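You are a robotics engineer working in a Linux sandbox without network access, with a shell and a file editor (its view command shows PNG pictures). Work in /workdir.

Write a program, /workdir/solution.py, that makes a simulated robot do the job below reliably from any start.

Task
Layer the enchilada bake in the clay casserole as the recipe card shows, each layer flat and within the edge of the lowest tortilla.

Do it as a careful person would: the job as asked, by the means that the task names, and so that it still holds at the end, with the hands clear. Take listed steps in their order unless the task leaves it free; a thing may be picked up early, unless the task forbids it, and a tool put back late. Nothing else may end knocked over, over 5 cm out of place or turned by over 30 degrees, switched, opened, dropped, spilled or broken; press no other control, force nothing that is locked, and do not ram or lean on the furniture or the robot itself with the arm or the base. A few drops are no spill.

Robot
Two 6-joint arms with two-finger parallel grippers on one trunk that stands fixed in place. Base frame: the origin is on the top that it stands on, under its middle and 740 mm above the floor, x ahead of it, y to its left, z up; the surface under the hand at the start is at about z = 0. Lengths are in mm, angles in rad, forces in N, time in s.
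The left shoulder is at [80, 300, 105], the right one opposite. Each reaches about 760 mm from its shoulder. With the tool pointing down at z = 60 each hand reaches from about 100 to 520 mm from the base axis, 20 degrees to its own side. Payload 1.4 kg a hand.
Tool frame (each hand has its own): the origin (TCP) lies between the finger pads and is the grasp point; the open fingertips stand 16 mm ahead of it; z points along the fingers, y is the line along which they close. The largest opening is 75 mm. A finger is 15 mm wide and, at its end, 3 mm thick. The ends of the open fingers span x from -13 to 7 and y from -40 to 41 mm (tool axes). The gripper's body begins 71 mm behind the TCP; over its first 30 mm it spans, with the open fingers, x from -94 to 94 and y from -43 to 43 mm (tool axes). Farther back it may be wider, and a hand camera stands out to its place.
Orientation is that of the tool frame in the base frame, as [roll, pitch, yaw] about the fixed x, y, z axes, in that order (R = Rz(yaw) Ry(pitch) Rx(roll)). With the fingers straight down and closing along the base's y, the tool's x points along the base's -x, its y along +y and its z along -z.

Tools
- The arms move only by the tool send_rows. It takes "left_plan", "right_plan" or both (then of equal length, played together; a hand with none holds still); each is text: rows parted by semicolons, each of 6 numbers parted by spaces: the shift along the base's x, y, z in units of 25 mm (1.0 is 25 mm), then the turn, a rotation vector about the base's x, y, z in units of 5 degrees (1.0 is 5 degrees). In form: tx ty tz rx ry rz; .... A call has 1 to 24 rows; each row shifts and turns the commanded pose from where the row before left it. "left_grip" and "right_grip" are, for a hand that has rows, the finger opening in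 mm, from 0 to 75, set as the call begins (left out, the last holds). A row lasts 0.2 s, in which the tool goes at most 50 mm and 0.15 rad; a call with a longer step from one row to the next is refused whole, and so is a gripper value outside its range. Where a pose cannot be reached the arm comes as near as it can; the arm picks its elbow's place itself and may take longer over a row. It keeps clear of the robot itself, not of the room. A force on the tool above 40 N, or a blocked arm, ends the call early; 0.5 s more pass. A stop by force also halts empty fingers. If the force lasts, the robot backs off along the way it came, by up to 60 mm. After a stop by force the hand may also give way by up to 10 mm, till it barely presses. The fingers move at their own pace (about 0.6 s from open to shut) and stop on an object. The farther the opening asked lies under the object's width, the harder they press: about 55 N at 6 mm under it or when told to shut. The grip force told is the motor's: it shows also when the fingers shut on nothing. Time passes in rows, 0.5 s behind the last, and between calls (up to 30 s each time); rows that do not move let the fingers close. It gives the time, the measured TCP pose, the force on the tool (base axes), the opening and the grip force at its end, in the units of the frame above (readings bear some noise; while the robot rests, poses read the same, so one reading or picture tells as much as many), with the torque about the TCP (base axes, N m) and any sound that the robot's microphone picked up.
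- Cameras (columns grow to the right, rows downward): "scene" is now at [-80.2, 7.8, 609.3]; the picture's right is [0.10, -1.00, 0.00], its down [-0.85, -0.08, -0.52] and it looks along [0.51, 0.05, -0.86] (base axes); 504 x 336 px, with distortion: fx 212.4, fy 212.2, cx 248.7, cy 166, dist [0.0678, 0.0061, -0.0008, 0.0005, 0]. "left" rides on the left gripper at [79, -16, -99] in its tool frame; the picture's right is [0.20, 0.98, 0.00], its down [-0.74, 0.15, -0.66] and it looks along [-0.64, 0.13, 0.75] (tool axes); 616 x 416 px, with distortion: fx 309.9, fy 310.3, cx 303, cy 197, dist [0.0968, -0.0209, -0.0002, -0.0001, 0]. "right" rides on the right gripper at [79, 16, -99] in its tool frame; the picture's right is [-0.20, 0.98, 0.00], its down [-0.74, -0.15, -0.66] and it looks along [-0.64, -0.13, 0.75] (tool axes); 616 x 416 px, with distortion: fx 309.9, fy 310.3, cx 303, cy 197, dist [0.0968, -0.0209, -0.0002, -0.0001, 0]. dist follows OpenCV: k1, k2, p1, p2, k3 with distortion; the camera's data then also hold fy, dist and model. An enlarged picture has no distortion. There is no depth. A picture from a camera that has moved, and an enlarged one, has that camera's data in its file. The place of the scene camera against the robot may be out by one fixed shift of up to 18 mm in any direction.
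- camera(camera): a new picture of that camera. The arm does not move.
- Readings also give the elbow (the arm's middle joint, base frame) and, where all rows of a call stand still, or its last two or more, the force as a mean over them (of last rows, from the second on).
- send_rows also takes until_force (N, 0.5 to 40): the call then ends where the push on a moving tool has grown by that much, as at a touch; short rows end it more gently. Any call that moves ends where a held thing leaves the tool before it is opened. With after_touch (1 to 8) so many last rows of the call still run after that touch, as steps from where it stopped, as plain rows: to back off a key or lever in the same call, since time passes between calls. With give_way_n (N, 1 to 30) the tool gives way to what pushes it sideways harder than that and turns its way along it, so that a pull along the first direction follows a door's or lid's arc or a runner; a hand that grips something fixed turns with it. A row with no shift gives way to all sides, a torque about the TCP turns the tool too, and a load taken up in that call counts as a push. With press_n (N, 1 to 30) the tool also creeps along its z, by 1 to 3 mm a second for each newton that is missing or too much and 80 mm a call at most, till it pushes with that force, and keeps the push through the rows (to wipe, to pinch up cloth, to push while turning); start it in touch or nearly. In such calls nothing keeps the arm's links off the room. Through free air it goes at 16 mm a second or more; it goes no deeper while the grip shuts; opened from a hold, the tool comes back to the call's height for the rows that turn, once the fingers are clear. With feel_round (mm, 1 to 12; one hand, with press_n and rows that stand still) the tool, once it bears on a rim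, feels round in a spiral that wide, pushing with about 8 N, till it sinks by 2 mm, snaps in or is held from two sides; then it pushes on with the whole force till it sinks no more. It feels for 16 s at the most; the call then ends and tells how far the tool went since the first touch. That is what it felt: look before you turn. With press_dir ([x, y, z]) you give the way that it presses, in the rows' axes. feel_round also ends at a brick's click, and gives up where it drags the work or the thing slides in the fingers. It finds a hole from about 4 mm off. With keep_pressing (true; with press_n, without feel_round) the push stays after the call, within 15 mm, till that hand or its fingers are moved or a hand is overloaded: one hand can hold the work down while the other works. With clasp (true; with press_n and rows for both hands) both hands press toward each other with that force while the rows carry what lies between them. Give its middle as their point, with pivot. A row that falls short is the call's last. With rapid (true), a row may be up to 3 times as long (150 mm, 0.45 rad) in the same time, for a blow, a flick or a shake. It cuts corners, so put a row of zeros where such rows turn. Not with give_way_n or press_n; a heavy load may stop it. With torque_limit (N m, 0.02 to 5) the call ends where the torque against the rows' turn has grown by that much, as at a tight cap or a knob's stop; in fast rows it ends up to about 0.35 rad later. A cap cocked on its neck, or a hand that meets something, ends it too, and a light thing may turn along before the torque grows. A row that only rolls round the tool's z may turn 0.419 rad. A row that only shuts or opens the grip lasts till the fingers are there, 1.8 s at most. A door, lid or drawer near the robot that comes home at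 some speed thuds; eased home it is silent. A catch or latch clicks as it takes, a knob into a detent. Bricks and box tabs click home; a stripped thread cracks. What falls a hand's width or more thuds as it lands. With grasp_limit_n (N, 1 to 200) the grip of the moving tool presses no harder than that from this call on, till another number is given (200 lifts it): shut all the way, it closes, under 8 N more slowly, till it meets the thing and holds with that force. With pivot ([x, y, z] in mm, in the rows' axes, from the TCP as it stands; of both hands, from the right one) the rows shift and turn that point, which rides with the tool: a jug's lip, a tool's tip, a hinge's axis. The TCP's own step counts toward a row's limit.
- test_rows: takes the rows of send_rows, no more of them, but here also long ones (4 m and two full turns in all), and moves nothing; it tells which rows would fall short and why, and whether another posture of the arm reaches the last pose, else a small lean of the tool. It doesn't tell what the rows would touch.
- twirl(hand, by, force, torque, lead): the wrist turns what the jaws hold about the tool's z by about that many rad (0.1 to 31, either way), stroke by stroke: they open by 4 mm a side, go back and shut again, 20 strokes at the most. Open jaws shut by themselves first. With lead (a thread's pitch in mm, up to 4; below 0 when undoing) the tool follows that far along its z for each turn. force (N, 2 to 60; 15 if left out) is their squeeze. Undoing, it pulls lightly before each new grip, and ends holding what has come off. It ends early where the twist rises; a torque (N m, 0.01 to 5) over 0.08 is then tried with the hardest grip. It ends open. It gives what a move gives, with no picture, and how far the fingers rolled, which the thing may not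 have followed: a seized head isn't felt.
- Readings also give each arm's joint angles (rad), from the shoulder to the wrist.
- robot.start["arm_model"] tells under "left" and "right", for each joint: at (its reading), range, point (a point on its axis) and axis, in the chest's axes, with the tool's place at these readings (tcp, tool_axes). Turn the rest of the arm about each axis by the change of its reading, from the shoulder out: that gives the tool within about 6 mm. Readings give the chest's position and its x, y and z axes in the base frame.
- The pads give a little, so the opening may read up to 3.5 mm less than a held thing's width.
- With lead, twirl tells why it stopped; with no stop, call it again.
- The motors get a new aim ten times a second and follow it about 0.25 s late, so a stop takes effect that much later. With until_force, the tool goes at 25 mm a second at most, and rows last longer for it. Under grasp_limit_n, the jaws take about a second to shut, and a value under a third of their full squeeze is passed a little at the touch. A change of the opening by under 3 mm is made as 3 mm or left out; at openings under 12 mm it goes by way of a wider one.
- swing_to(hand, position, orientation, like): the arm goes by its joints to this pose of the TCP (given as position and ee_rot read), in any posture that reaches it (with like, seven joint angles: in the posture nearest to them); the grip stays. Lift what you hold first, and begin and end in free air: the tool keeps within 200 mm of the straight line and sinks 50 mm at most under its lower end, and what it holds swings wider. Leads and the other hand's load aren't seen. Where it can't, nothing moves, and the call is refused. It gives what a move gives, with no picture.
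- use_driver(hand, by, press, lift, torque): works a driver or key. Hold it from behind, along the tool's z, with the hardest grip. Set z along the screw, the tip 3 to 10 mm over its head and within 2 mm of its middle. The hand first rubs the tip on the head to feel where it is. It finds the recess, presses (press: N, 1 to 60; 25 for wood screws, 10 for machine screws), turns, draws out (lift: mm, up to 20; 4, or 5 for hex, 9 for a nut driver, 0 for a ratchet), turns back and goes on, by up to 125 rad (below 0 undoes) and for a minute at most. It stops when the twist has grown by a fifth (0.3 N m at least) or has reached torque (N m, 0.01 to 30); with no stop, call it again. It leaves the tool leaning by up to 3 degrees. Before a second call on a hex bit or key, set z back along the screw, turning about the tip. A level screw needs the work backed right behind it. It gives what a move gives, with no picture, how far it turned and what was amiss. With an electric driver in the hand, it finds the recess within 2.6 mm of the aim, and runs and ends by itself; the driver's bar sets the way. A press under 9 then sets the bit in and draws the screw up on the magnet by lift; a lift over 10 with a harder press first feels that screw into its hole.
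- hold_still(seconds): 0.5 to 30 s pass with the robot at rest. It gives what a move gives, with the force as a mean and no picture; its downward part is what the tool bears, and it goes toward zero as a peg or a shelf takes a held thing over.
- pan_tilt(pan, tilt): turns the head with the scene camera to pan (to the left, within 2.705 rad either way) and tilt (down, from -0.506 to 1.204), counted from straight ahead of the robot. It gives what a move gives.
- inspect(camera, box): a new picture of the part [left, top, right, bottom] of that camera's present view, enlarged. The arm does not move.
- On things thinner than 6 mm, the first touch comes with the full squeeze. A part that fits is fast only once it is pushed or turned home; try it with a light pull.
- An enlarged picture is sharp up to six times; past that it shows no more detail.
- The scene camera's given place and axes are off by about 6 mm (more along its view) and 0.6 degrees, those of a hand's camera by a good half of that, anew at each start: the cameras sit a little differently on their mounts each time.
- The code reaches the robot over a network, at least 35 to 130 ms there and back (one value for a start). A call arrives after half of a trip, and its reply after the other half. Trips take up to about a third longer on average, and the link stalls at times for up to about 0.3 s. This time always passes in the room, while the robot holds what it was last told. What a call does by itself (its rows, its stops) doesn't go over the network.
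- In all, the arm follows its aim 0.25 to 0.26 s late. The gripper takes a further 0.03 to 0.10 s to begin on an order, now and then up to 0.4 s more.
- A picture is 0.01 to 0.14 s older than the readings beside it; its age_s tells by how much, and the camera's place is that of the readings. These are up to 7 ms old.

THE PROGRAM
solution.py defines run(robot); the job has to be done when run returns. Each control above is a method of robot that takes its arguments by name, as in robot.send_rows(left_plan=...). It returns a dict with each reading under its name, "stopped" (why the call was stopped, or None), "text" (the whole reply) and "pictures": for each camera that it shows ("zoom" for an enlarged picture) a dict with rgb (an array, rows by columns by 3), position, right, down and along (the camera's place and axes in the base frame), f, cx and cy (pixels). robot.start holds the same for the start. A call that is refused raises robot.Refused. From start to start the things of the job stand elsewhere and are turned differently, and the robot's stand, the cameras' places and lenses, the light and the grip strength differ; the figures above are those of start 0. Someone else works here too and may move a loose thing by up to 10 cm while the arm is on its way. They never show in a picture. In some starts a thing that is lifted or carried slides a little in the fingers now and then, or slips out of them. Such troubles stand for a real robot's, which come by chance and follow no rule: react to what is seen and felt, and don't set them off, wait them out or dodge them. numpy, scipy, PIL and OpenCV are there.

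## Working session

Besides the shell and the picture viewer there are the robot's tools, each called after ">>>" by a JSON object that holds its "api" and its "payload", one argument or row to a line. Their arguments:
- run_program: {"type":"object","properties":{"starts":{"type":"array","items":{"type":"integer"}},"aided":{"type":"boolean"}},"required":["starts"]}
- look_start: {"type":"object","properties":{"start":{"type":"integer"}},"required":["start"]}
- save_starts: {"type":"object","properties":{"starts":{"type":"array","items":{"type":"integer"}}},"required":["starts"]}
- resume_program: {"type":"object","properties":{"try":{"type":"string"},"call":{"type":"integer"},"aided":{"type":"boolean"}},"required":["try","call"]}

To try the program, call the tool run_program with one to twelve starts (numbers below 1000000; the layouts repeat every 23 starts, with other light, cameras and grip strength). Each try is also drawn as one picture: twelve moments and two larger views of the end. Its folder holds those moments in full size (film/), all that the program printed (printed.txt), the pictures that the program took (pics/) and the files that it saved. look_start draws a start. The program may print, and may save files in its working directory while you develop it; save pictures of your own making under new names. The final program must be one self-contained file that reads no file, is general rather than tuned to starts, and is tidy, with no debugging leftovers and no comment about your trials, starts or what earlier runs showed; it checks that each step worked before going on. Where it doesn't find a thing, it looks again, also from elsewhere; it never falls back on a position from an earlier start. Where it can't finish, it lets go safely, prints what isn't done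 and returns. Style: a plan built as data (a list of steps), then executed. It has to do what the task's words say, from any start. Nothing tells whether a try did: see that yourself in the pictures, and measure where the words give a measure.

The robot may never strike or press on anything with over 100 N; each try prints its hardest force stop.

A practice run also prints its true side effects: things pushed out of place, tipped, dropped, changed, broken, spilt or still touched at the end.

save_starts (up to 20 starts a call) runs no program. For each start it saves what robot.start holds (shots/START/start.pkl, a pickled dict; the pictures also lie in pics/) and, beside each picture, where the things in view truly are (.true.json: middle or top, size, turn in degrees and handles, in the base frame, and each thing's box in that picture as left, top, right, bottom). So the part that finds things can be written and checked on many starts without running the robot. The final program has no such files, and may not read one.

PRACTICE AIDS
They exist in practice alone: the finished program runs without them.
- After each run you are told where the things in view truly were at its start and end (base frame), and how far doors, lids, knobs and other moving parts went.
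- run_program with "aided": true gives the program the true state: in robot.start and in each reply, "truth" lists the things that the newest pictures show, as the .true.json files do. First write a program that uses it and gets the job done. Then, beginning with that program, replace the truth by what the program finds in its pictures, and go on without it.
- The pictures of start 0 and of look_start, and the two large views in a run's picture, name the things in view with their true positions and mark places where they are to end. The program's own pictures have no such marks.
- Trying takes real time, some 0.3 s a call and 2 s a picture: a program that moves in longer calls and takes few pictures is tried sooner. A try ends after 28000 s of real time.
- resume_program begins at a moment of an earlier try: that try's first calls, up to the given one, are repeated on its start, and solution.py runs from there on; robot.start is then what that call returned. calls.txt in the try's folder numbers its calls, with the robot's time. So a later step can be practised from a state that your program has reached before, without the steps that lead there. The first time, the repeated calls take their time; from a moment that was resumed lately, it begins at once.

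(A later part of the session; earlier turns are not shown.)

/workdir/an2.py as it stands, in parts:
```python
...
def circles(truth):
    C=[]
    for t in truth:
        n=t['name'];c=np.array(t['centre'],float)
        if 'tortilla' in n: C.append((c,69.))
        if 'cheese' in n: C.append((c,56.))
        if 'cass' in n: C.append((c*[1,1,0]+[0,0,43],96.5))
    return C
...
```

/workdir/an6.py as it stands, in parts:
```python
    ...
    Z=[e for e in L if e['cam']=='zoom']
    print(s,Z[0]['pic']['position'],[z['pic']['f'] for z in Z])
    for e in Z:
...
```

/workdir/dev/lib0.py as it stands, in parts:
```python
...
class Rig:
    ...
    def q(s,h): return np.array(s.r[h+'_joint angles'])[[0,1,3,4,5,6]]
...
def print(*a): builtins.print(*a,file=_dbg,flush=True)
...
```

View /workdir/tmp/m.png

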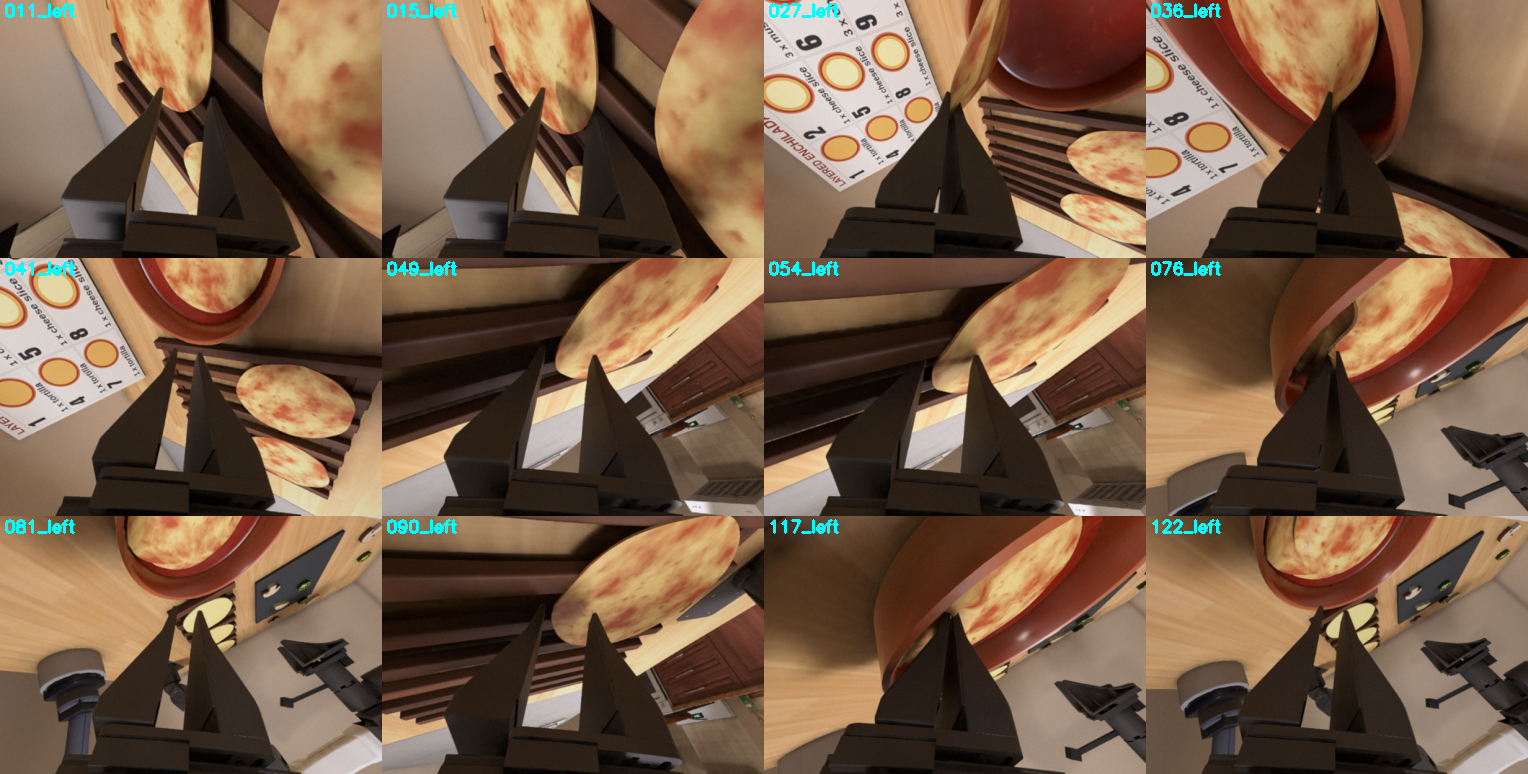

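```bash
mkdir -p /workdir/src && cd /workdir/src && cat > p1_geometry.py <<'E'
"""Layers the enchilada bake in the clay casserole, in the order of the recipe card.

The joint readings are a few degrees off, so each arm calibrates itself against the round
things that its hand camera sees, and looks again before every grasp and every placing.
Lengths are in mm and angles in rad, unless a name or a comment says degrees.
"""
from dataclasses import dataclass, field
from functools import cached_property

import cv2
import numpy as np
from scipy.ndimage import map_coordinates, maximum_filter
from scipy.spatial.transform import Rotation


class Trouble(Exception):
    """A step did not work out."""


# ------------------------------------------------------------------------------------ geometry

X, Y, Z = range(3)
UP = np.array([0.0, 0.0, 1.0])
SIDES = {"left": 1.0, "right": -1.0}
JOINT_RANGE = np.array([[-2.583, 3.019], [-1.536, 2.059], [0.035, 3.054],
                        [-1.536, 1.536], [0.035, 3.107], [-2.059, 2.059]])
WRIST_TO_TCP = np.array([44.0, 0.0, 166.3])
TIP = np.array([0.0, 0.0, 16.0])


def vector(x, y, z):
    return np.stack(np.broadcast_arrays(x, y, z), -1).astype(float)


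def level(heading):
    return vector(np.cos(heading), np.sin(heading), 0)


def at_height(point, z):
    return vector(point[..., X], point[..., Y], z)


def norm(v):
    return np.linalg.norm(v, axis=-1)


def bearing(v):
    return np.arctan2(v[..., Y], v[..., X])


def ring(centre, radius, count=72):
    return centre + np.reshape(radius, (-1, 1)) * level(np.arange(count) * 2 * np.pi / count)


def grid(*axes):
    return [a.ravel() for a in np.meshgrid(*axes, indexing="ij")]


def shift(offset):
    """Poses are 4 x 4 matrices; this and the following functions also take stacks of them."""
    offset = np.asarray(offset, float)
    pose = np.broadcast_to(np.eye(4), offset.shape[:-1] + (4, 4)).copy()
    pose[..., :3, 3] = offset
    return pose


def spin(axis, angle):
    pose = shift(np.zeros(np.shape(angle) + (3,)))
    a, b = (axis + 1) % 3, (axis + 2) % 3
    pose[..., a, a] = pose[..., b, b] = np.cos(angle)
    pose[..., b, a], pose[..., a, b] = np.sin(angle), -np.sin(angle)
    return pose


def make_pose(position, axes):
    pose = shift(position)
    pose[:3, :3] = axes
    return pose


def place_of(pose):
    return pose[..., :3, 3]


def carry(pose, points):
    return points @ np.swapaxes(pose[..., :3, :3], -1, -2) + place_of(pose)[..., None, :]


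def tip_pose(tip, heading, pitch, roll=0.0, lean=0.0):
    """The tool with the middle of its fingertips at tip, pointing along heading, pitch below level."""
    return (shift(tip) @ spin(Z, heading) @ spin(Y, pitch) @ spin(X, roll)
            @ spin(Y, np.pi / 2 - np.asarray(lean)) @ shift(-TIP))


def tip_of(pose):
    return place_of(pose @ shift(TIP))


def arm_base(side):
    return np.array([60.0, 300.0 * side, 105.0])


def arm_links(side, q):
    """Poses of the shoulder, the elbow, the two wrist joints and the tool."""
    shoulder = shift(arm_base(side)) @ spin(Z, -side * q[..., 0]) @ shift([20, 0, 0]) @ spin(Y, q[..., 1])
    elbow = shoulder @ shift([0, 0, 264]) @ spin(Y, q[..., 2] - np.pi / 2)
    wrist = elbow @ shift([245, 0, 60]) @ spin(Y, q[..., 3])
    hand = wrist @ shift([74, 0, 0]) @ spin(Z, side * (q[..., 4] - np.pi / 2))
    tool = hand @ spin(X, -side * q[..., 5]) @ spin(Y, np.pi / 2) @ shift(WRIST_TO_TCP)
    return shoulder, elbow, wrist, hand, tool


def tool_pose(side, q):
    return arm_links(side, q)[-1]


def solve_joints(side, pose):
    """Joint angles for a tool pose; NaN where it is too far away."""
    upper, fore = 264.0, np.hypot(245, 60)
    hand = place_of(pose @ shift(-WRIST_TO_TCP)) - arm_base(side)
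    yaw = bearing(hand)
    local = spin(Z, -yaw) @ pose
    sway = np.arcsin(np.clip(local[..., Y, Z], -1, 1))
    dip = np.arctan2(-local[..., Z, Z], local[..., X, Z])
    out = norm(hand[..., :2]) - 20 - 74 * np.cos(dip)
    high = hand[..., Z] + 74 * np.sin(dip)
    span = np.hypot(out, high)
    with np.errstate(invalid="ignore"):
        lift = np.arctan2(out, high) - np.arccos((upper**2 + span**2 - fore**2) / (2 * upper * span))
    slope = np.arctan2(upper * np.cos(lift) - high, out - upper * np.sin(lift)) + np.arctan2(60, 245)
    rest = spin(Z, -sway) @ spin(Y, -dip) @ local
    return np.stack([-side * yaw, lift, slope - lift + np.pi / 2, dip - slope, np.pi / 2 + side * sway,
                     -side * np.arctan2(rest[..., Z, Y], rest[..., Y, Y])], -1)


def joint_room(q):
    """How far the tightest joint is from its stop; below 0 where the pose can't be reached."""
    room = np.minimum(q - JOINT_RANGE[:, 0], JOINT_RANGE[:, 1] - q).min(-1)
    return np.nan_to_num(room, nan=-1.0)


def gravity_load(side, q):
    """The weight's moment (kg m) about the shoulder, the elbow and the wrist."""
    outward = level(-side * q[..., 0])
    out = np.stack([(place_of(link) * outward).sum(-1) for link in arm_links(side, q)], -1) / 1000
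    mass = np.array([0.0, 1.0, 0.55, 0.55, 0.25])
    return np.stack([((out[..., j:] - out[..., j, None]) * mass[j:]).sum(-1) for j in range(3)], -1)


FINGER_OUTLINE = np.array([[-45, 2.2, -27], [-18, 0, 1.4], [-5.2, -0.2, 15.3], [5.5, -0.4, 14.6],
                           [5.7, 2.4, 15.9], [5.6, 7.5, -11], [5.6, 23, -48]])


def on_finger(points, sign, opening):
    """Points given from a finger's inner face, in the tool's frame."""
    return (points + [0, opening / 2, 0]) * [1, sign, 1]


def subdivide(corners, step):
    pieces = [np.linspace(a, b, int(norm(b - a) // step) + 3)[1:-1] for a, b in zip(corners, corners[1:])]
    return np.concatenate(pieces)


def hand_shape(side, opening):
    """Points on the fingers, and points on the rest of the hand, in the tool's frame."""
    finger = np.r_[FINGER_OUTLINE, subdivide(FINGER_OUTLINE, 14), [[-18, 5, 1], [-45, 12, -27]]]
    fingers = np.concatenate([on_finger(finger, sign, opening) for sign in (-1, 1)])
    knuckle = max(45, opening / 2 + 24)
    body = vector(*grid([-98, -62, -26, 10], [-knuckle, 0, knuckle], [-55, -100]))
    wrist = np.concatenate([ring(np.array([-44, 0, z]), 32, 6) for z in (-135, -170)])
    camera = vector(*grid([69, 101], np.array([-16, 16]) - 16 * side, [-94, -126]))
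    stalk = vector([30, 50], -16 * side, -92)
    return fingers, np.r_[body, wrist, camera, stalk]
E
cat > p2_camera.py <<'E'


# ------------------------------------------------------------------------------------ pictures

class Lens:
    """Maps between points in a camera's frame and its pixels."""

    def __init__(self, picture):
        self.size = np.array(picture["rgb"].shape[1::-1])
        self.focal = np.array([picture["f"], picture.get("fy", picture["f"])])
        self.middle = np.array([picture["cx"], picture["cy"]])
        self.radial = np.asarray(picture.get("dist", [0, 0]), float)[:2]

    def stretch(self, plane):
        r2 = np.minimum((plane**2).sum(-1, keepdims=True), 2.5)
        return 1 + r2 * (self.radial[0] + r2 * self.radial[1])

    def pixels(self, points):
        plane = points[..., :2] / np.maximum(points[..., 2:], 1e-3)
        return plane * self.stretch(plane) * self.focal + self.middle

    def rays(self, pixels):
        plane = seen = (pixels - self.middle) / self.focal
        for _ in range(6):
            plane = seen / self.stretch(plane)
        rays = vector(plane[..., 0], plane[..., 1], 1)
        return rays / norm(rays)[..., None]


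def seen_from(camera, points):
    return (points - place_of(camera)[..., None, :]) @ camera[..., :3, :3]


def lookup(mask, pixels):
    """The mask's values at these pixels; False outside it."""
    size = np.array(mask.shape[::-1])
    pixels = np.nan_to_num(pixels, nan=-1.0)
    index = np.clip(pixels, 0, size - 1).astype(int)
    return mask[index[..., 1], index[..., 0]] & ((pixels >= 0) & (pixels < size)).all(-1)


@dataclass
class Shot:
    """A hand camera's picture, with the joint angles at which it was taken."""
    rgb: np.ndarray
    joints: np.ndarray
    free: np.ndarray

    @cached_property
    def colour(self):
        return np.log(cv2.GaussianBlur(self.rgb.astype(np.float32), (0, 0), 0.8) + 12)

    def channel(self, weights):
        return self.colour @ np.float32(weights)


BRIGHT = (1, 0, 0)
RED = (1, -1, 0)


def find_edges(image, pixels, reach, least):
    """Where the image falls most steeply across an outline, going to its left-hand side.

    Gives the outline's normals, the edge points, and which of those are clear edges.
    """
    along = np.gradient(pixels, axis=0)
    normals = np.c_[-along[:, 1], along[:, 0]] / (norm(along)[:, None] + 1e-9)
    steps = np.arange(-reach - 1, reach + 1.01, 0.25)
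    samples = pixels[:, None] + steps[:, None] * normals[:, None]
    fall = -4 * np.gradient(map_coordinates(image, samples.T[::-1], order=1, mode="nearest").T, axis=1)
    best = fall.argmax(1)
    clear = (fall.max(1) > least) & (abs(steps[best]) <= reach)
    return normals, samples[np.arange(len(best)), best], clear


# --------------------------------------------------------------------------------- calibration

@dataclass(frozen=True)
class Round:
    """A kind of round thing: its radius, the height of its edge, and how wavy that is."""
    name: str
    radius: float
    height: float
    wavy: float


TORTILLA = Round("tortilla", 69.1, 19.0, 0.6)
CHEESE = Round("cheese", 56.2, 19.0, 0.5)
DISH = Round("casserole", 100.0, 43.0, 0.01)
RIM_WIDTH = 6.0


@dataclass(eq=False)
class Landmark:
    """A round thing whose middle and wavy outline are part of an arm's calibration."""
    kind: Round
    index: slice
    support: float = 0.0

    def centre(self, state):
        return vector(*state[self.index][:2], self.kind.height)

    def outline(self, state, inset=0.0):
        angle = np.arange(72) * 2 * np.pi / 72
        waves = np.c_[np.cos(3 * angle), np.sin(3 * angle), np.cos(7 * angle), np.sin(7 * angle)]
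        return ring(self.centre(state), self.kind.radius - inset + waves @ state[self.index][2:])


class Calibration:
    """A Kalman filter over one arm's errors and the places of the round things it has seen."""

    OFFSET, SAG, BASE, MOUNT, TWIST, SLACK = (slice(0, 6), slice(6, 9), slice(9, 12),
                                              slice(12, 15), slice(15, 18), slice(18, 24))
    SLACK_SIZE = np.array([0.002, 0.002, 0.002, 0.003, 0.004, 0.004])
    PIXEL_NOISE = 1.5

    def __init__(self, side, joints, picture):
        self.side, self.first, self.last = side, joints, joints
        self.lens = Lens(picture)
        axes = np.array([picture["right"], picture["down"], picture["along"]]).T
        camera = make_pose(picture["position"], Rotation.from_matrix(axes).as_matrix())
        self.mount = np.linalg.inv(tool_pose(side, joints)) @ camera
        self.state = np.zeros(24)
        self.state[self.SAG] = 0.02
        spread = np.r_[0.012, 0.02, 0.025, 0.03, 0.035, 0.045, 0.012, 0.02, 0.03,
                       4, 4, 4, 4, 3, 4, 0.004, 0.004, 0.004, self.SLACK_SIZE]
        self.covariance = np.diag(spread**2)

    def bent(self, q, state):
        error = state[self.OFFSET] + state[self.SLACK] + np.zeros_like(q)
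        error[..., 1:4] += state[self.SAG] * gravity_load(self.side, q)
        return error

    def base_shift(self, state):
        """The readings are about right where the arm starts, whatever its joints' errors."""
        error = self.bent(self.first, state) - state[self.SLACK]
        read, true = tool_pose(self.side, np.array([self.first, self.first + error]))
        return state[self.BASE] + place_of(read) - place_of(true)

    def tool(self, q, state=None):
        """Where the tool truly is at these joint readings."""
        state = self.state if state is None else state
        return shift(self.base_shift(state)) @ tool_pose(self.side, q + self.bent(q, state))

    def joints(self, pose):
        """The joint readings at which the tool is truly at this pose."""
        true = solve_joints(self.side, shift(-self.base_shift(self.state)) @ pose)
        return true - self.bent(true - self.bent(true, self.state), self.state)

    def mounted(self, state=None):
        state = self.state if state is None else state
        return shift(state[self.MOUNT]) @ self.mount @ make_pose(
            np.zeros(3), Rotation.from_rotvec(state[self.TWIST]).as_matrix())

    def camera(self, q, state=None):
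        return self.tool(q, state) @ self.mounted(state)

    def project(self, camera, points):
        return self.lens.pixels(seen_from(camera, points))

    def free_view(self, opening):
        """The part of the picture that the hand itself doesn't hide."""
        width, height = self.lens.size
        hidden = np.zeros((height, width), np.uint8)
        finger = np.r_[FINGER_OUTLINE, [[6, 26, -56], [6, 26, -66], [6, 0, -66], [-75, 2, -58]]]
        for sign in (-1, 1):
            corners = self.project(self.mounted(), on_finger(finger, sign, opening))
            cv2.fillConvexPoly(hidden, cv2.convexHull(corners.round().astype(np.int32)), 1)
        slider = self.project(self.mounted(), vector(10, np.array([-60, 0, 60]), -56))
        hidden[int(slider[:, 1].min()):] = 1
        hidden[:1] = hidden[:, :1] = hidden[:, -1:] = 1
        return cv2.dilate(hidden, np.ones((11, 11), np.uint8)) == 0

    def move_on(self, q):
        """The play in the joints settles anew as they turn."""
        keep = np.ones(len(self.state))
        keep[self.SLACK] = np.exp(-norm(q - self.last) / 0.4 - 0.05)
        self.state = self.state * keep
        self.covariance = self.covariance * np.outer(keep, keep)
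        self.covariance[self.SLACK, self.SLACK] += np.diag((1 - keep[self.SLACK]**2) * self.SLACK_SIZE**2)
        self.last = q

    def add(self, kind, centre):
        count = len(self.state)
        self.state = np.r_[self.state, np.zeros(6)]
        self.covariance = np.pad(self.covariance, (0, 6))
        landmark = Landmark(kind, slice(count, count + 6))
        self.reset(landmark, centre)
        return landmark

    def reset(self, landmark, centre):
        index = landmark.index
        self.state[index] = np.r_[centre[:2], np.zeros(4)]
        self.covariance[index] = self.covariance[:, index] = 0
        self.covariance[index, index] = np.diag(np.r_[40.0, 40.0, np.full(4, landmark.kind.wavy)]**2)

    def fuse(self, outlines, curves, reaches):
        """Pulls the outlines onto the edges in the pictures.

        outlines(state) gives the pixels of each; curves holds for each the image, its mask of
        usable pixels, the least contrast, and which points count. Gives for each outline how
        many points were in view and how many of them fit.
        """
        prior, weight = self.state.copy(), np.linalg.inv(self.covariance)
        nudges = np.diag(np.sqrt(np.diag(self.covariance)) * 1e-3)
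        for reach in reaches:
            shown, found = [], []
            for pixels, (image, free, least, counts) in zip(outlines(self.state), curves):
                normals, edges, clear = find_edges(image, pixels, reach, least)
                shown.append(lookup(free, pixels) & counts)
                found.append((normals * (shown[-1] & clear & lookup(free, edges))[:, None], edges))
            normals, edges = (np.concatenate(part) for part in zip(*found))

            def misses(state):
                return ((np.concatenate(outlines(state)) - edges) * normals).sum(1)

            miss, origin = misses(self.state), self.state
            slope = np.array([(misses(origin + nudge) - miss) / nudge.max() for nudge in nudges]).T
            for _ in range(4):
                left = miss + slope @ (self.state - origin)
                trust = slope.T / (self.PIXEL_NOISE**2 * (1 + (left / (reach / 3))**2))
                information = weight + trust @ slope
                self.state = self.state - np.linalg.solve(information, trust @ left + weight @ (self.state - prior))
        self.covariance = np.linalg.inv(information)
        fits = np.split((abs(misses(self.state)) < 1.5) & normals.any(1), np.cumsum([len(s) for s in shown])[:-1])
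        return [(int(s.sum()), int(f.sum())) for s, f in zip(shown, fits)]

    def fit_fingers(self, shots, opening):
        """Finds how the camera sits on the hand, from the fingers' outline against changing backgrounds."""
        image = np.log(np.mean([shot.rgb[..., 0] for shot in shots], 0) + 12)
        outline = subdivide(FINGER_OUTLINE, 6)
        fingers = [on_finger(outline, sign, opening)[::-sign] for sign in (-1, 1)]
        curves = [(-cv2.GaussianBlur(image, (0, 0), 0.8), np.ones(image.shape, bool), 0.05, True)] * 2
        self.fuse(lambda state: [self.project(self.mounted(state), finger) for finger in fingers],
                  curves, (24, 12, 5, 3))

    def fit_landmarks(self, shot, landmarks, reaches=(8, 4, 3)):
        """Refines the arm's errors and the landmarks from one picture; tells each one's share of fitting edge."""
        eye = place_of(self.camera(shot.joints))
        parts, curves = [], []
        for landmark in landmarks:
            if landmark.kind is DISH:
                rim = landmark.outline(self.state)
                outward = (rim - landmark.centre(self.state)) / DISH.radius
                wall_hidden = ((eye - rim) * outward).sum(1) < 0.1 * (eye[Z] - DISH.height)
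                parts += [(landmark, 0.0), (landmark, RIM_WIDTH)]
                curves += [(shot.channel(RED), shot.free, 0.035, wall_hidden),
                           (-shot.channel((0.5, 0.5, 0)), shot.free, 0.035, True)]
            else:
                parts.append((landmark, 0.0))
                curves.append((shot.channel(BRIGHT), shot.free, 0.04, True))

        def outlines(state):
            camera = self.camera(shot.joints, state)
            return [self.project(camera, landmark.outline(state, inset)) for landmark, inset in parts]

        counts = self.fuse(outlines, curves, reaches)
        for landmark in landmarks:
            shown, fitting = np.sum([c for c, part in zip(counts, parts) if part[0] is landmark], 0)
            landmark.support = fitting / max(shown, 20)
E
cd /workdir && cat > t_cal.py <<'E'
import pickle,sys,time
exec(open('src/p1_geometry.py').read()+open('src/p2_camera.py').read())
np.set_printoptions(precision=1,suppress=True,linewidth=170)
def readq(r,h): return solve_joints(SIDES[h],make_pose(r[h+'_position'],Rotation.from_euler('xyz',r[h+'_ee_rot']).as_matrix()))
KIND={'tort':TORTILLA,'chee':CHEESE,'cass':DISH}
ims=[]
for s in (0,5,19,31):
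    L=pickle.load(open(f'runs/007_start{s}/log.pkl','rb')); st=pickle.load(open(f'shots/{s}/start.pkl','rb'))
    T=[(k,np.array(t['centre'])) for t in L[0]['truth'] for n,k in KIND.items() if n in t['name']]
    for h in SIDES:
        m=Calibration(SIDES[h],readq(st,h),st['pictures'][h]); t0=time.time()
        E=[e for e in L if e['cam']==h]; S=[Shot(e['pic']['rgb'],readq(e['read'],h),None) for e in E]
        m.fit_fingers(S[:5],75.); free=m.free_view(75.)
        print(s,h,'mount',place_of(m.mounted())-[79,-16*SIDES[h],-99])
        LM=[m.add(k,c) for k,c in T]
        for l in LM: m.covariance[l.index.start,l.index.start]=m.covariance[l.index.start+1,l.index.start+1]=0.5
        for rep in range(2):
          jumps=[]
          for sh in S:
            sh.free=free; m.move_on(sh.joints); cam=m.camera(sh.joints); before=m.tool(sh.joints)
            vis=[l for l in LM if lookup(free,m.project(cam,l.outline(m.state))).sum()>15 and norm(l.centre(m.state)-place_of(cam))<400]
            if not vis: continue
            m.fit_landmarks(sh,vis,(30,16,8,4,3) if len(jumps)<2 and rep==0 else (12,6,3))
            jumps.append((tip_of(m.tool(sh.joints))-tip_of(before),[round(l.support,1) for l in vis]))
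            if s==5 and rep and len(ims)<12 and len(jumps)%3==0:
                im=sh.rgb.copy(); im[~free]//=2
                for l in vis:
                    for u in m.project(m.camera(sh.joints),l.outline(m.state)): cv2.circle(im,tuple(int(v) for v in np.clip(u,-99,999)),1,(0,255,0),-1)
                ims.append(im)
          print('   jumps',np.array([norm(j[0]) for j in jumps]),'support',np.array([np.mean(j[1]) for j in jumps]))
        print('   dq',m.state[:6]*100,'sag',m.state[6:9]*100,'base',m.state[9:12],'t %.1f'%(time.time()-t0))
cv2.imwrite('tmp/m.png',cv2.resize(np.vstack([np.hstack(ims[i:i+3]) for i in (0,3)])[...,::-1],None,fx=.8,fy=.8))
E
python3 t_cal.py
```

```text
0 left mount [2.  0.  3.4]
   jumps [8.  5.2 1.6 0.5 3.7 0.9 1.5 2.8 0.9 4.2 1.2 2.  1.3 1.5 2.1 1. ] support [0.9 1.  0.8 0.9 1.  0.9 1.  0.7 1.  0.9 1.  0.8 1.  1.  1.  1. ]
   jumps [0.9 0.8 0.4 0.8 1.2 0.5 0.9 2.2 0.5 3.4 0.8 1.8 1.2 1.3 1.8 0.9] support [0.9 1.  0.9 0.9 1.  0.9 1.  0.7 0.9 0.9 1.  0.8 1.  1.  1.  1. ]
   dq [-0.5 -1.8  1.6  5.1 -3.3 -0.4] sag [1.8 1.4 9.7] base [ 0.5  0.1 -0.9] t 5.7
0 right mount [-0.4 -1.7 -2.2]
   jumps [4.2 2.7 0.7 3.3 0.3 1.6 0.8 0.4 0.6 0.5] support [1.  1.  0.8 0.7 1.  1.  0.9 1.  0.9 0.8]
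   jumps [0.6 1.2 0.4 1.1 0.4 1.4 0.9 0.4 0.6 0.5] support [1.  1.  0.8 0.7 1.  1.  1.  1.  0.9 0.8]
   dq [-0.7 -2.8 -1.4  1.9 -1.6 -2.3] sag [2.3 1.9 4. ] base [ 0.1 -0.  -0.9] t 3.6
5 left mount [-1.8 -2.4  2.1]
   jumps [7.6 5.1 1.5 1.8 3.5 1.2 0.8 1.4 0.8 2.1 2.7 2.2 0.8 0.7 1.5 1.6] support [0.9 0.9 0.9 0.9 0.9 1.  0.8 1.  1.  0.7 1.  0.8 0.7 0.9 0.9 1. ]
   jumps [0.7 2.8 0.6 1.1 2.5 0.6 0.9 1.  0.7 1.9 2.1 2.  1.1 0.7 1.4 1.3] support [1.  0.8 0.9 0.9 0.9 1.  0.8 1.  1.  0.7 1.  0.9 0.6 0.9 0.9 1. ]
   dq [-0.5 -1.2  0.4  2.4 -3.2 -1.7] sag [1.6 3.  9.6] base [0.  0.8 0. ] t 5.9
5 right mount [ 6.4  2.6 -4.2]
   jumps [5.4 2.3 2.7 1.1 2.3 1.  0.9 1.  0.6] support [1.  1.  1.  1.  1.  0.9 1.  0.9 1. ]
   jumps [0.9 1.  1.2 0.6 0.7 0.9 0.5 0.9 0.6] support [1.  0.9 1.  1.  0.9 0.9 1.  0.9 1. ]
   dq [-0.2 -1.8 -0.7 -0.5 -0.8  2.3] sag [2.8 3.2 5.3] base [ 0.3  1.  -3.4] t 3.4
19 left mount [ 2.1 -0.8 -5.5]
   jumps [3.5 4.2 0.2 1.4 1.4 0.8 1.6 2.6 0.4 0.7 1.6 0.8 0.4 0.4 1.3 1.4] support [0.9 1.  0.8 0.9 0.9 0.8 1.  1.  1.  1.  1.  1.  0.9 1.  0.9 0.9]
   jumps [1.1 0.7 0.9 0.5 1.4 0.7 1.2 1.2 0.3 0.4 0.8 0.8 0.3 0.4 1.1 1.2] support [0.9 1.  0.9 0.9 0.9 1.  1.  1.  1.  1.  1.  1.  0.9 1.  0.9 0.9]
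   dq [-0.2 -1.8 -0.3 -0.  -0.8  5.1] sag [1.6 1.9 9.5] base [ 0.2  0.3 -0.6] t 5.6
19 right mount [ 0.2  0.6 -1.7]
   jumps [3.  8.3 0.5 3.8 1.2 0.6 2.2 1.8 0.9 1.3] support [0.9 0.8 0.9 1.  1.  1.  0.8 1.  0.9 1. ]
   jumps [1.1 0.7 0.7 1.  0.8 0.5 1.8 1.3 0.6 1.2] support [0.9 0.8 1.  1.  1.  1.  0.8 1.  0.9 1. ]
   dq [-0.  -1.5  0.5  0.6 -0.3  1.4] sag [1.2 3.2 8.1] base [ 1.1 -0.4 -0.7] t 3.6
31 left mount [1.8 0.3 0.9]
   jumps [3.3 3.  2.5 1.6 2.  0.4 0.6 1.  0.4 1.1 1.9 1.  0.5 1.  1.2 2.8] support [0.9 0.9 1.  1.  0.9 0.9 1.  0.9 0.9 0.8 0.8 0.9 0.9 1.  0.9 1. ]
   jumps [0.4 1.4 1.3 1.4 1.3 0.4 0.6 1.  0.2 0.9 1.3 0.8 0.3 0.9 1.2 2.5] support [0.9 0.8 1.  1.  0.9 0.9 1.  0.9 0.9 0.8 0.8 0.9 0.9 1.  1.  1. ]
   dq [ 0.8 -2.1 -1.4  2.2  3.5 -0.9] sag [1.5 2.  6.9] base [-0.2  1.3  0.4] t 6.0
31 right mount [-3.4  2.5  5.1]
   jumps [5.5 2.6 0.8 0.5 2.3 0.9 1.2 2.3 1.2 0.6 1.6 0.6 2.1] support [1.  1.  0.9 0.8 1.  1.  0.9 1.  1.  0.9 1.  1.  0.7]
   jumps [1.  0.9 0.4 1.5 1.2 0.7 0.8 1.8 1.  0.5 1.5 0.6 1.9] support [1.  0.9 0.9 0.8 1.  1.  0.9 1.  1.  0.9 1.  1.  0.7]
   dq [ 0.6 -2.   0.5  3.   2.  -5.4] sag [1.5 2.  7. ] base [ 0.8 -0.9 -0.3] t 4.8
```

View /workdir/tmp/m.png

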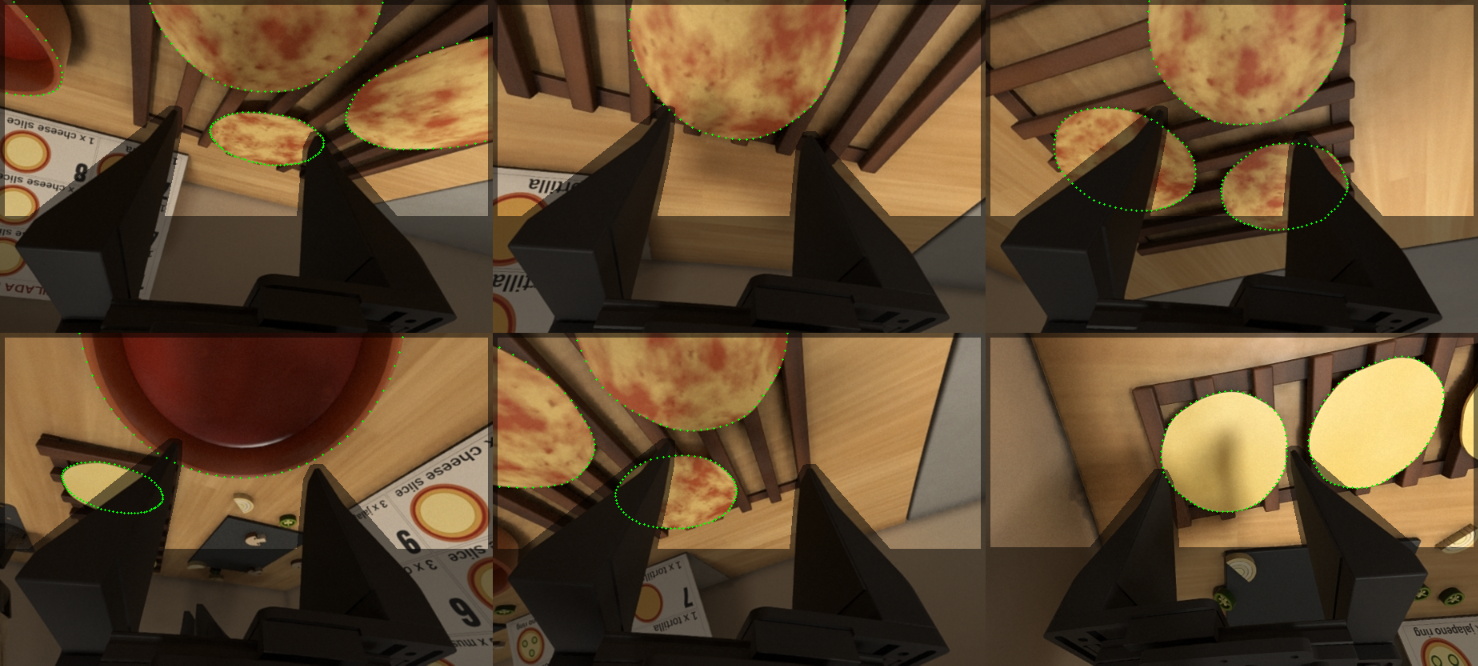

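```bash
cd /workdir && python3 - <<'E'
import re
s=open('src/p1_geometry.py').read()
a=s.index('def gravity_load'); b=s.index('FINGER_OUTLINE =')
s=s[:a]+'''def gravity_load(side, q):
    """The weight's moment (kg m) about the shoulder, the elbow and the two wrist joints."""
    links = arm_links(side, q)
    places = np.stack([place_of(link) for link in links], -2) / 1000
    mass = np.array([0.0, 1.0, 0.55, 0.55, 0.25])
    axes = [link[..., :3, Y] for link in links[:3]] + [side * links[3][..., :3, Z]]
    levers = [mass[j:] @ (places[..., j:, :] - places[..., j, None, :]) for j in range(4)]
    return np.stack([(np.cross(lever, -UP) * axis).sum(-1) for lever, axis in zip(levers, axes)], -1)


'''+s[b:]
open('src/p1_geometry.py','w').write(s)
s=open('src/p2_camera.py').read()
s=s.replace('''(slice(0, 6), slice(6, 9), slice(9, 12),
                                              slice(12, 15), slice(15, 18), slice(18, 24))''','''(slice(0, 6), slice(6, 10), slice(10, 13),
                                              slice(13, 16), slice(16, 19), slice(19, 25))''')
s=s.replace('''np.zeros(24)
        self.state[self.SAG] = 0.02
        spread = np.r_[0.012, 0.02, 0.025, 0.03, 0.035, 0.045, 0.012, 0.02, 0.03,
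                       4, 4, 4, 4, 3, 4,''','''np.zeros(25)
        self.state[1], self.state[self.SAG] = -0.018, (0.018, 0.025, 0.09, 0.09)
        spread = np.r_[0.01, 0.012, 0.015, 0.025, 0.03, 0.04, 0.006, 0.01, 0.04, 0.08,
                       3, 3, 3, 4, 3, 4,''').replace('error[..., 1:4]','error[..., 1:5]').replace('np.array([-60, 0, 60]), -56)','np.array([-40, 0, 40]), -63)')
open('src/p2_camera.py','w').write(s)
E
sed -i 's/state\[6:9\]/state[6:10]/; s/state\[9:12\]/state[10:13]/' t_cal.py; python3 t_cal.py | cut -c1-110
```

```text
0 left mount [2.  0.  3.4]
   jumps [8.4 4.8 1.8 0.6 2.3 0.8 1.1 2.7 0.8 3.8 1.  2.  1.2 1.6 1.8 1.1] support [0.9 1.  0.8 1.  1.  0.9 1.
   jumps [0.7 0.9 0.7 0.7 0.8 0.5 0.7 2.2 0.6 3.2 0.6 1.9 1.1 1.5 1.6 1. ] support [0.9 1.  0.9 0.9 1.  0.9 1.
   dq [-0.6 -2.   1.8  4.8 -3.3 -0.5] sag [ 2.   2.1 15.2  6.1] base [ 0.8  0.2 -0.5] t 7.2
0 right mount [-0.4 -1.7 -2.2]
   jumps [1.6 2.3 1.5 0.6 2.4 0.1 1.4 0.8 0.3 0.3 0.4] support [1.  1.  0.9 0.8 0.7 1.  1.  0.9 1.  0.9 0.8]
   jumps [0.6 0.9 0.4 1.3 0.2 1.3 0.9 0.3 0.2 0.4] support [1.  1.  0.8 0.7 1.  1.  1.  1.  0.9 0.8]
   dq [-0.6 -2.7 -0.5  0.8 -1.5 -2.3] sag [ 2.1  2.4 10.9 12.9] base [ 0.6  0.  -0.9] t 4.7
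5 left mount [-1.8 -2.4  2.1]
   jumps [4.8 3.6 1.4 1.5 3.1 1.  0.8 1.1 0.9 2.1 2.4 2.2 1.  0.8 1.7 1.2] support [0.9 0.9 0.9 0.9 0.9 1.  0.
   jumps [0.5 2.7 0.6 0.8 2.4 0.5 0.9 0.7 0.8 1.9 2.  2.  1.1 0.8 1.6 0.9] support [1.  0.8 0.9 1.  0.9 1.  0.
   dq [-0.7 -1.6  0.8  2.  -3.6 -1.7] sag [ 1.9  2.8 16.9 18.8] base [0.4 1.4 0. ] t 7.4
5 right mount [ 6.4  2.6 -4.2]
   jumps [3.2 2.9 2.1 1.  2.1 1.4 0.9 1.1 0.6] support [1.  1.  1.  1.  0.9 0.9 1.  0.9 1. ]
   jumps [0.8 0.6 0.8 0.8 0.8 1.2 0.6 0.9 0.6] support [1.  0.9 1.  1.  0.9 0.9 1.  0.9 1. ]
   dq [-0.1 -2.  -0.1 -0.8 -0.7  2.5] sag [ 2.3  2.6 10.6  6. ] base [ 0.3  0.9 -2.5] t 4.2
19 left mount [ 2.1 -0.8 -5.5]
   jumps [3.3 3.3 0.3 1.5 1.1 0.9 1.7 1.9 0.4 0.7 0.9 1.1 0.4 0.3 0.9 1.2] support [0.9 1.  0.8 0.9 0.9 0.8 1.
   jumps [1.  0.5 0.9 0.4 1.3 0.5 1.1 0.7 0.2 0.5 0.7 1.  0.5 0.2 0.8 1.1] support [0.9 1.  0.9 0.9 0.9 1.  1.
   dq [-0.2 -2.1  0.1 -0.5 -0.7  5.4] sag [ 1.8  2.3 15.9  4.5] base [ 0.4  0.2 -0.3] t 6.8
19 right mount [ 0.2  0.6 -1.7]
   jumps [2.5 4.2 0.5 2.8 0.9 0.4 1.6 1.5 0.9 0.8] support [0.9 0.8 0.9 1.  1.  1.  0.8 1.  0.9 1. ]
   jumps [0.7 0.6 0.8 0.7 0.6 0.3 1.3 1.  0.9 0.8] support [0.8 0.8 1.  1.  1.  1.  0.8 1.  0.9 1. ]
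   dq [ 0.  -2.2  0.3  1.3 -0.5  1.4] sag [ 1.9  2.6 14.7  7.9] base [ 1.1 -0.2 -0.7] t 5.0
31 left mount [1.8 0.3 0.9]
   jumps [2.9 2.  2.3 1.3 1.8 0.3 0.6 0.9 0.5 0.9 1.4 0.8 0.3 1.  1.1 2.7] support [0.9 0.9 1.  1.  0.9 0.9 1.
   jumps [0.4 1.3 1.3 1.2 1.1 0.4 0.5 0.9 0.3 0.9 1.  0.7 0.3 0.9 1.1 2.5] support [0.9 0.9 1.  1.  0.9 0.9 1.
   dq [ 0.7 -2.3 -0.9  1.7  3.5 -0.9] sag [ 1.6  2.3 11.9  8.4] base [0.1 1.4 0.5] t 7.7
31 right mount [-3.4  2.5  5.1]
   jumps [3.2 2.  0.3 0.5 1.5 0.5 1.4 2.  0.9 0.9 1.7 0.7 1.8] support [1.  1.  0.9 0.8 1.  1.  0.9 1.  1.  0.
   jumps [0.8 0.8 0.2 1.5 0.8 0.4 1.2 1.6 0.8 0.8 1.6 0.7 1.7] support [1.  0.9 0.9 0.8 1.  1.  0.9 1.  1.  0.
   dq [ 0.5 -2.2  0.8  2.7  2.  -5.4] sag [ 1.6  2.3 13.2 13.7] base [ 1.1 -0.9 -0.2] t 5.8
```

```bash
cd /workdir && python3 - <<'E'
s=open('src/p2_camera.py').read()
s=s.replace("-0.018, (0.018, 0.025, 0.09, 0.09)","-0.021, (0.019, 0.024, 0.15, 0.1)").replace("0.006, 0.01, 0.04, 0.08,","0.004, 0.008, 0.04, 0.06,")
open('src/p2_camera.py','w').write(s)
E
cat > t1.py <<'E'
import pickle,json,glob
exec(open('src/p1_geometry.py').read())
np.set_printoptions(precision=1,suppress=True,linewidth=170)
for pitch in (90,80,70,60):
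    o=[]
    for r in (160,200,240,280,320,360):
        z=np.arange(20,400,5.); q=solve_joints(1,tip_pose(vector(60+r,300,z),0,np.radians(pitch))); ok=joint_room(q)>0.05
        o.append((r,int(z[ok].min()),int(z[ok].max())) if ok.any() else None)
    print(pitch,o)
seen={}
for s in range(40):
    for f in glob.glob(f'shots/{s}/pics/*.true.json'):
        d=json.load(open(f)); d=d if isinstance(d,list) else d['things']
        for t in d:
            if 'card' in t['name'] or 'board' in t['name']: seen.setdefault((s%23,t['name'][:6]),(t['centre'],t['yaw'],t['size']))
for k in sorted(seen): print(k,seen[k])
E
python3 t1.py
```

```text
90 [(160, 20, 140), (200, 20, 150), (240, 20, 150), (280, 20, 145), (320, 20, 130), (360, 20, 110)]
80 [(160, 20, 170), (200, 20, 180), (240, 20, 185), (280, 20, 185), (320, 20, 180), (360, 20, 170)]
70 [(160, 20, 200), (200, 20, 220), (240, 20, 230), (280, 20, 230), (320, 20, 230), (360, 20, 220)]
60 [(160, 20, 235), (200, 20, 260), (240, 20, 270), (280, 20, 280), (320, 20, 280), (360, 20, 275)]
(0, 'fillin') ([471.0, -219.0, 4.0], -90.0, [240.0, 175.0, 8.0])
(4, 'fillin') ([471.0, -219.0, 4.0], -90.0, [240.0, 175.0, 8.0])
(5, 'fillin') ([471.0, -219.0, 4.0], -90.0, [240.0, 175.0, 8.0])
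(6, 'fillin') ([472.0, -227.0, 4.0], -90.0, [240.0, 175.0, 8.0])
(9, 'fillin') ([471.0, -219.0, 4.0], -90.0, [240.0, 175.0, 8.0])
(11, 'fillin') ([471.0, -219.0, 4.0], -90.0, [240.0, 175.0, 8.0])
(12, 'fillin') ([471.0, -319.0, 4.0], -90.0, [240.0, 175.0, 8.0])
(12, 'recipe') ([641.0, 26.0, 133.0], -90.0, [420.0, 193.0, 265.0])
(13, 'fillin') ([471.0, -219.0, 4.0], -90.0, [240.0, 175.0, 8.0])
(15, 'fillin') ([471.0, -247.0, 4.0], -89.0, [240.0, 175.0, 8.0])
(16, 'fillin') ([471.0, -219.0, 4.0], -90.0, [240.0, 175.0, 8.0])
(20, 'fillin') ([471.0, -219.0, 4.0], -90.0, [240.0, 175.0, 8.0])
(21, 'fillin') ([471.0, -219.0, 4.0], -90.0, [240.0, 175.0, 8.0])
```

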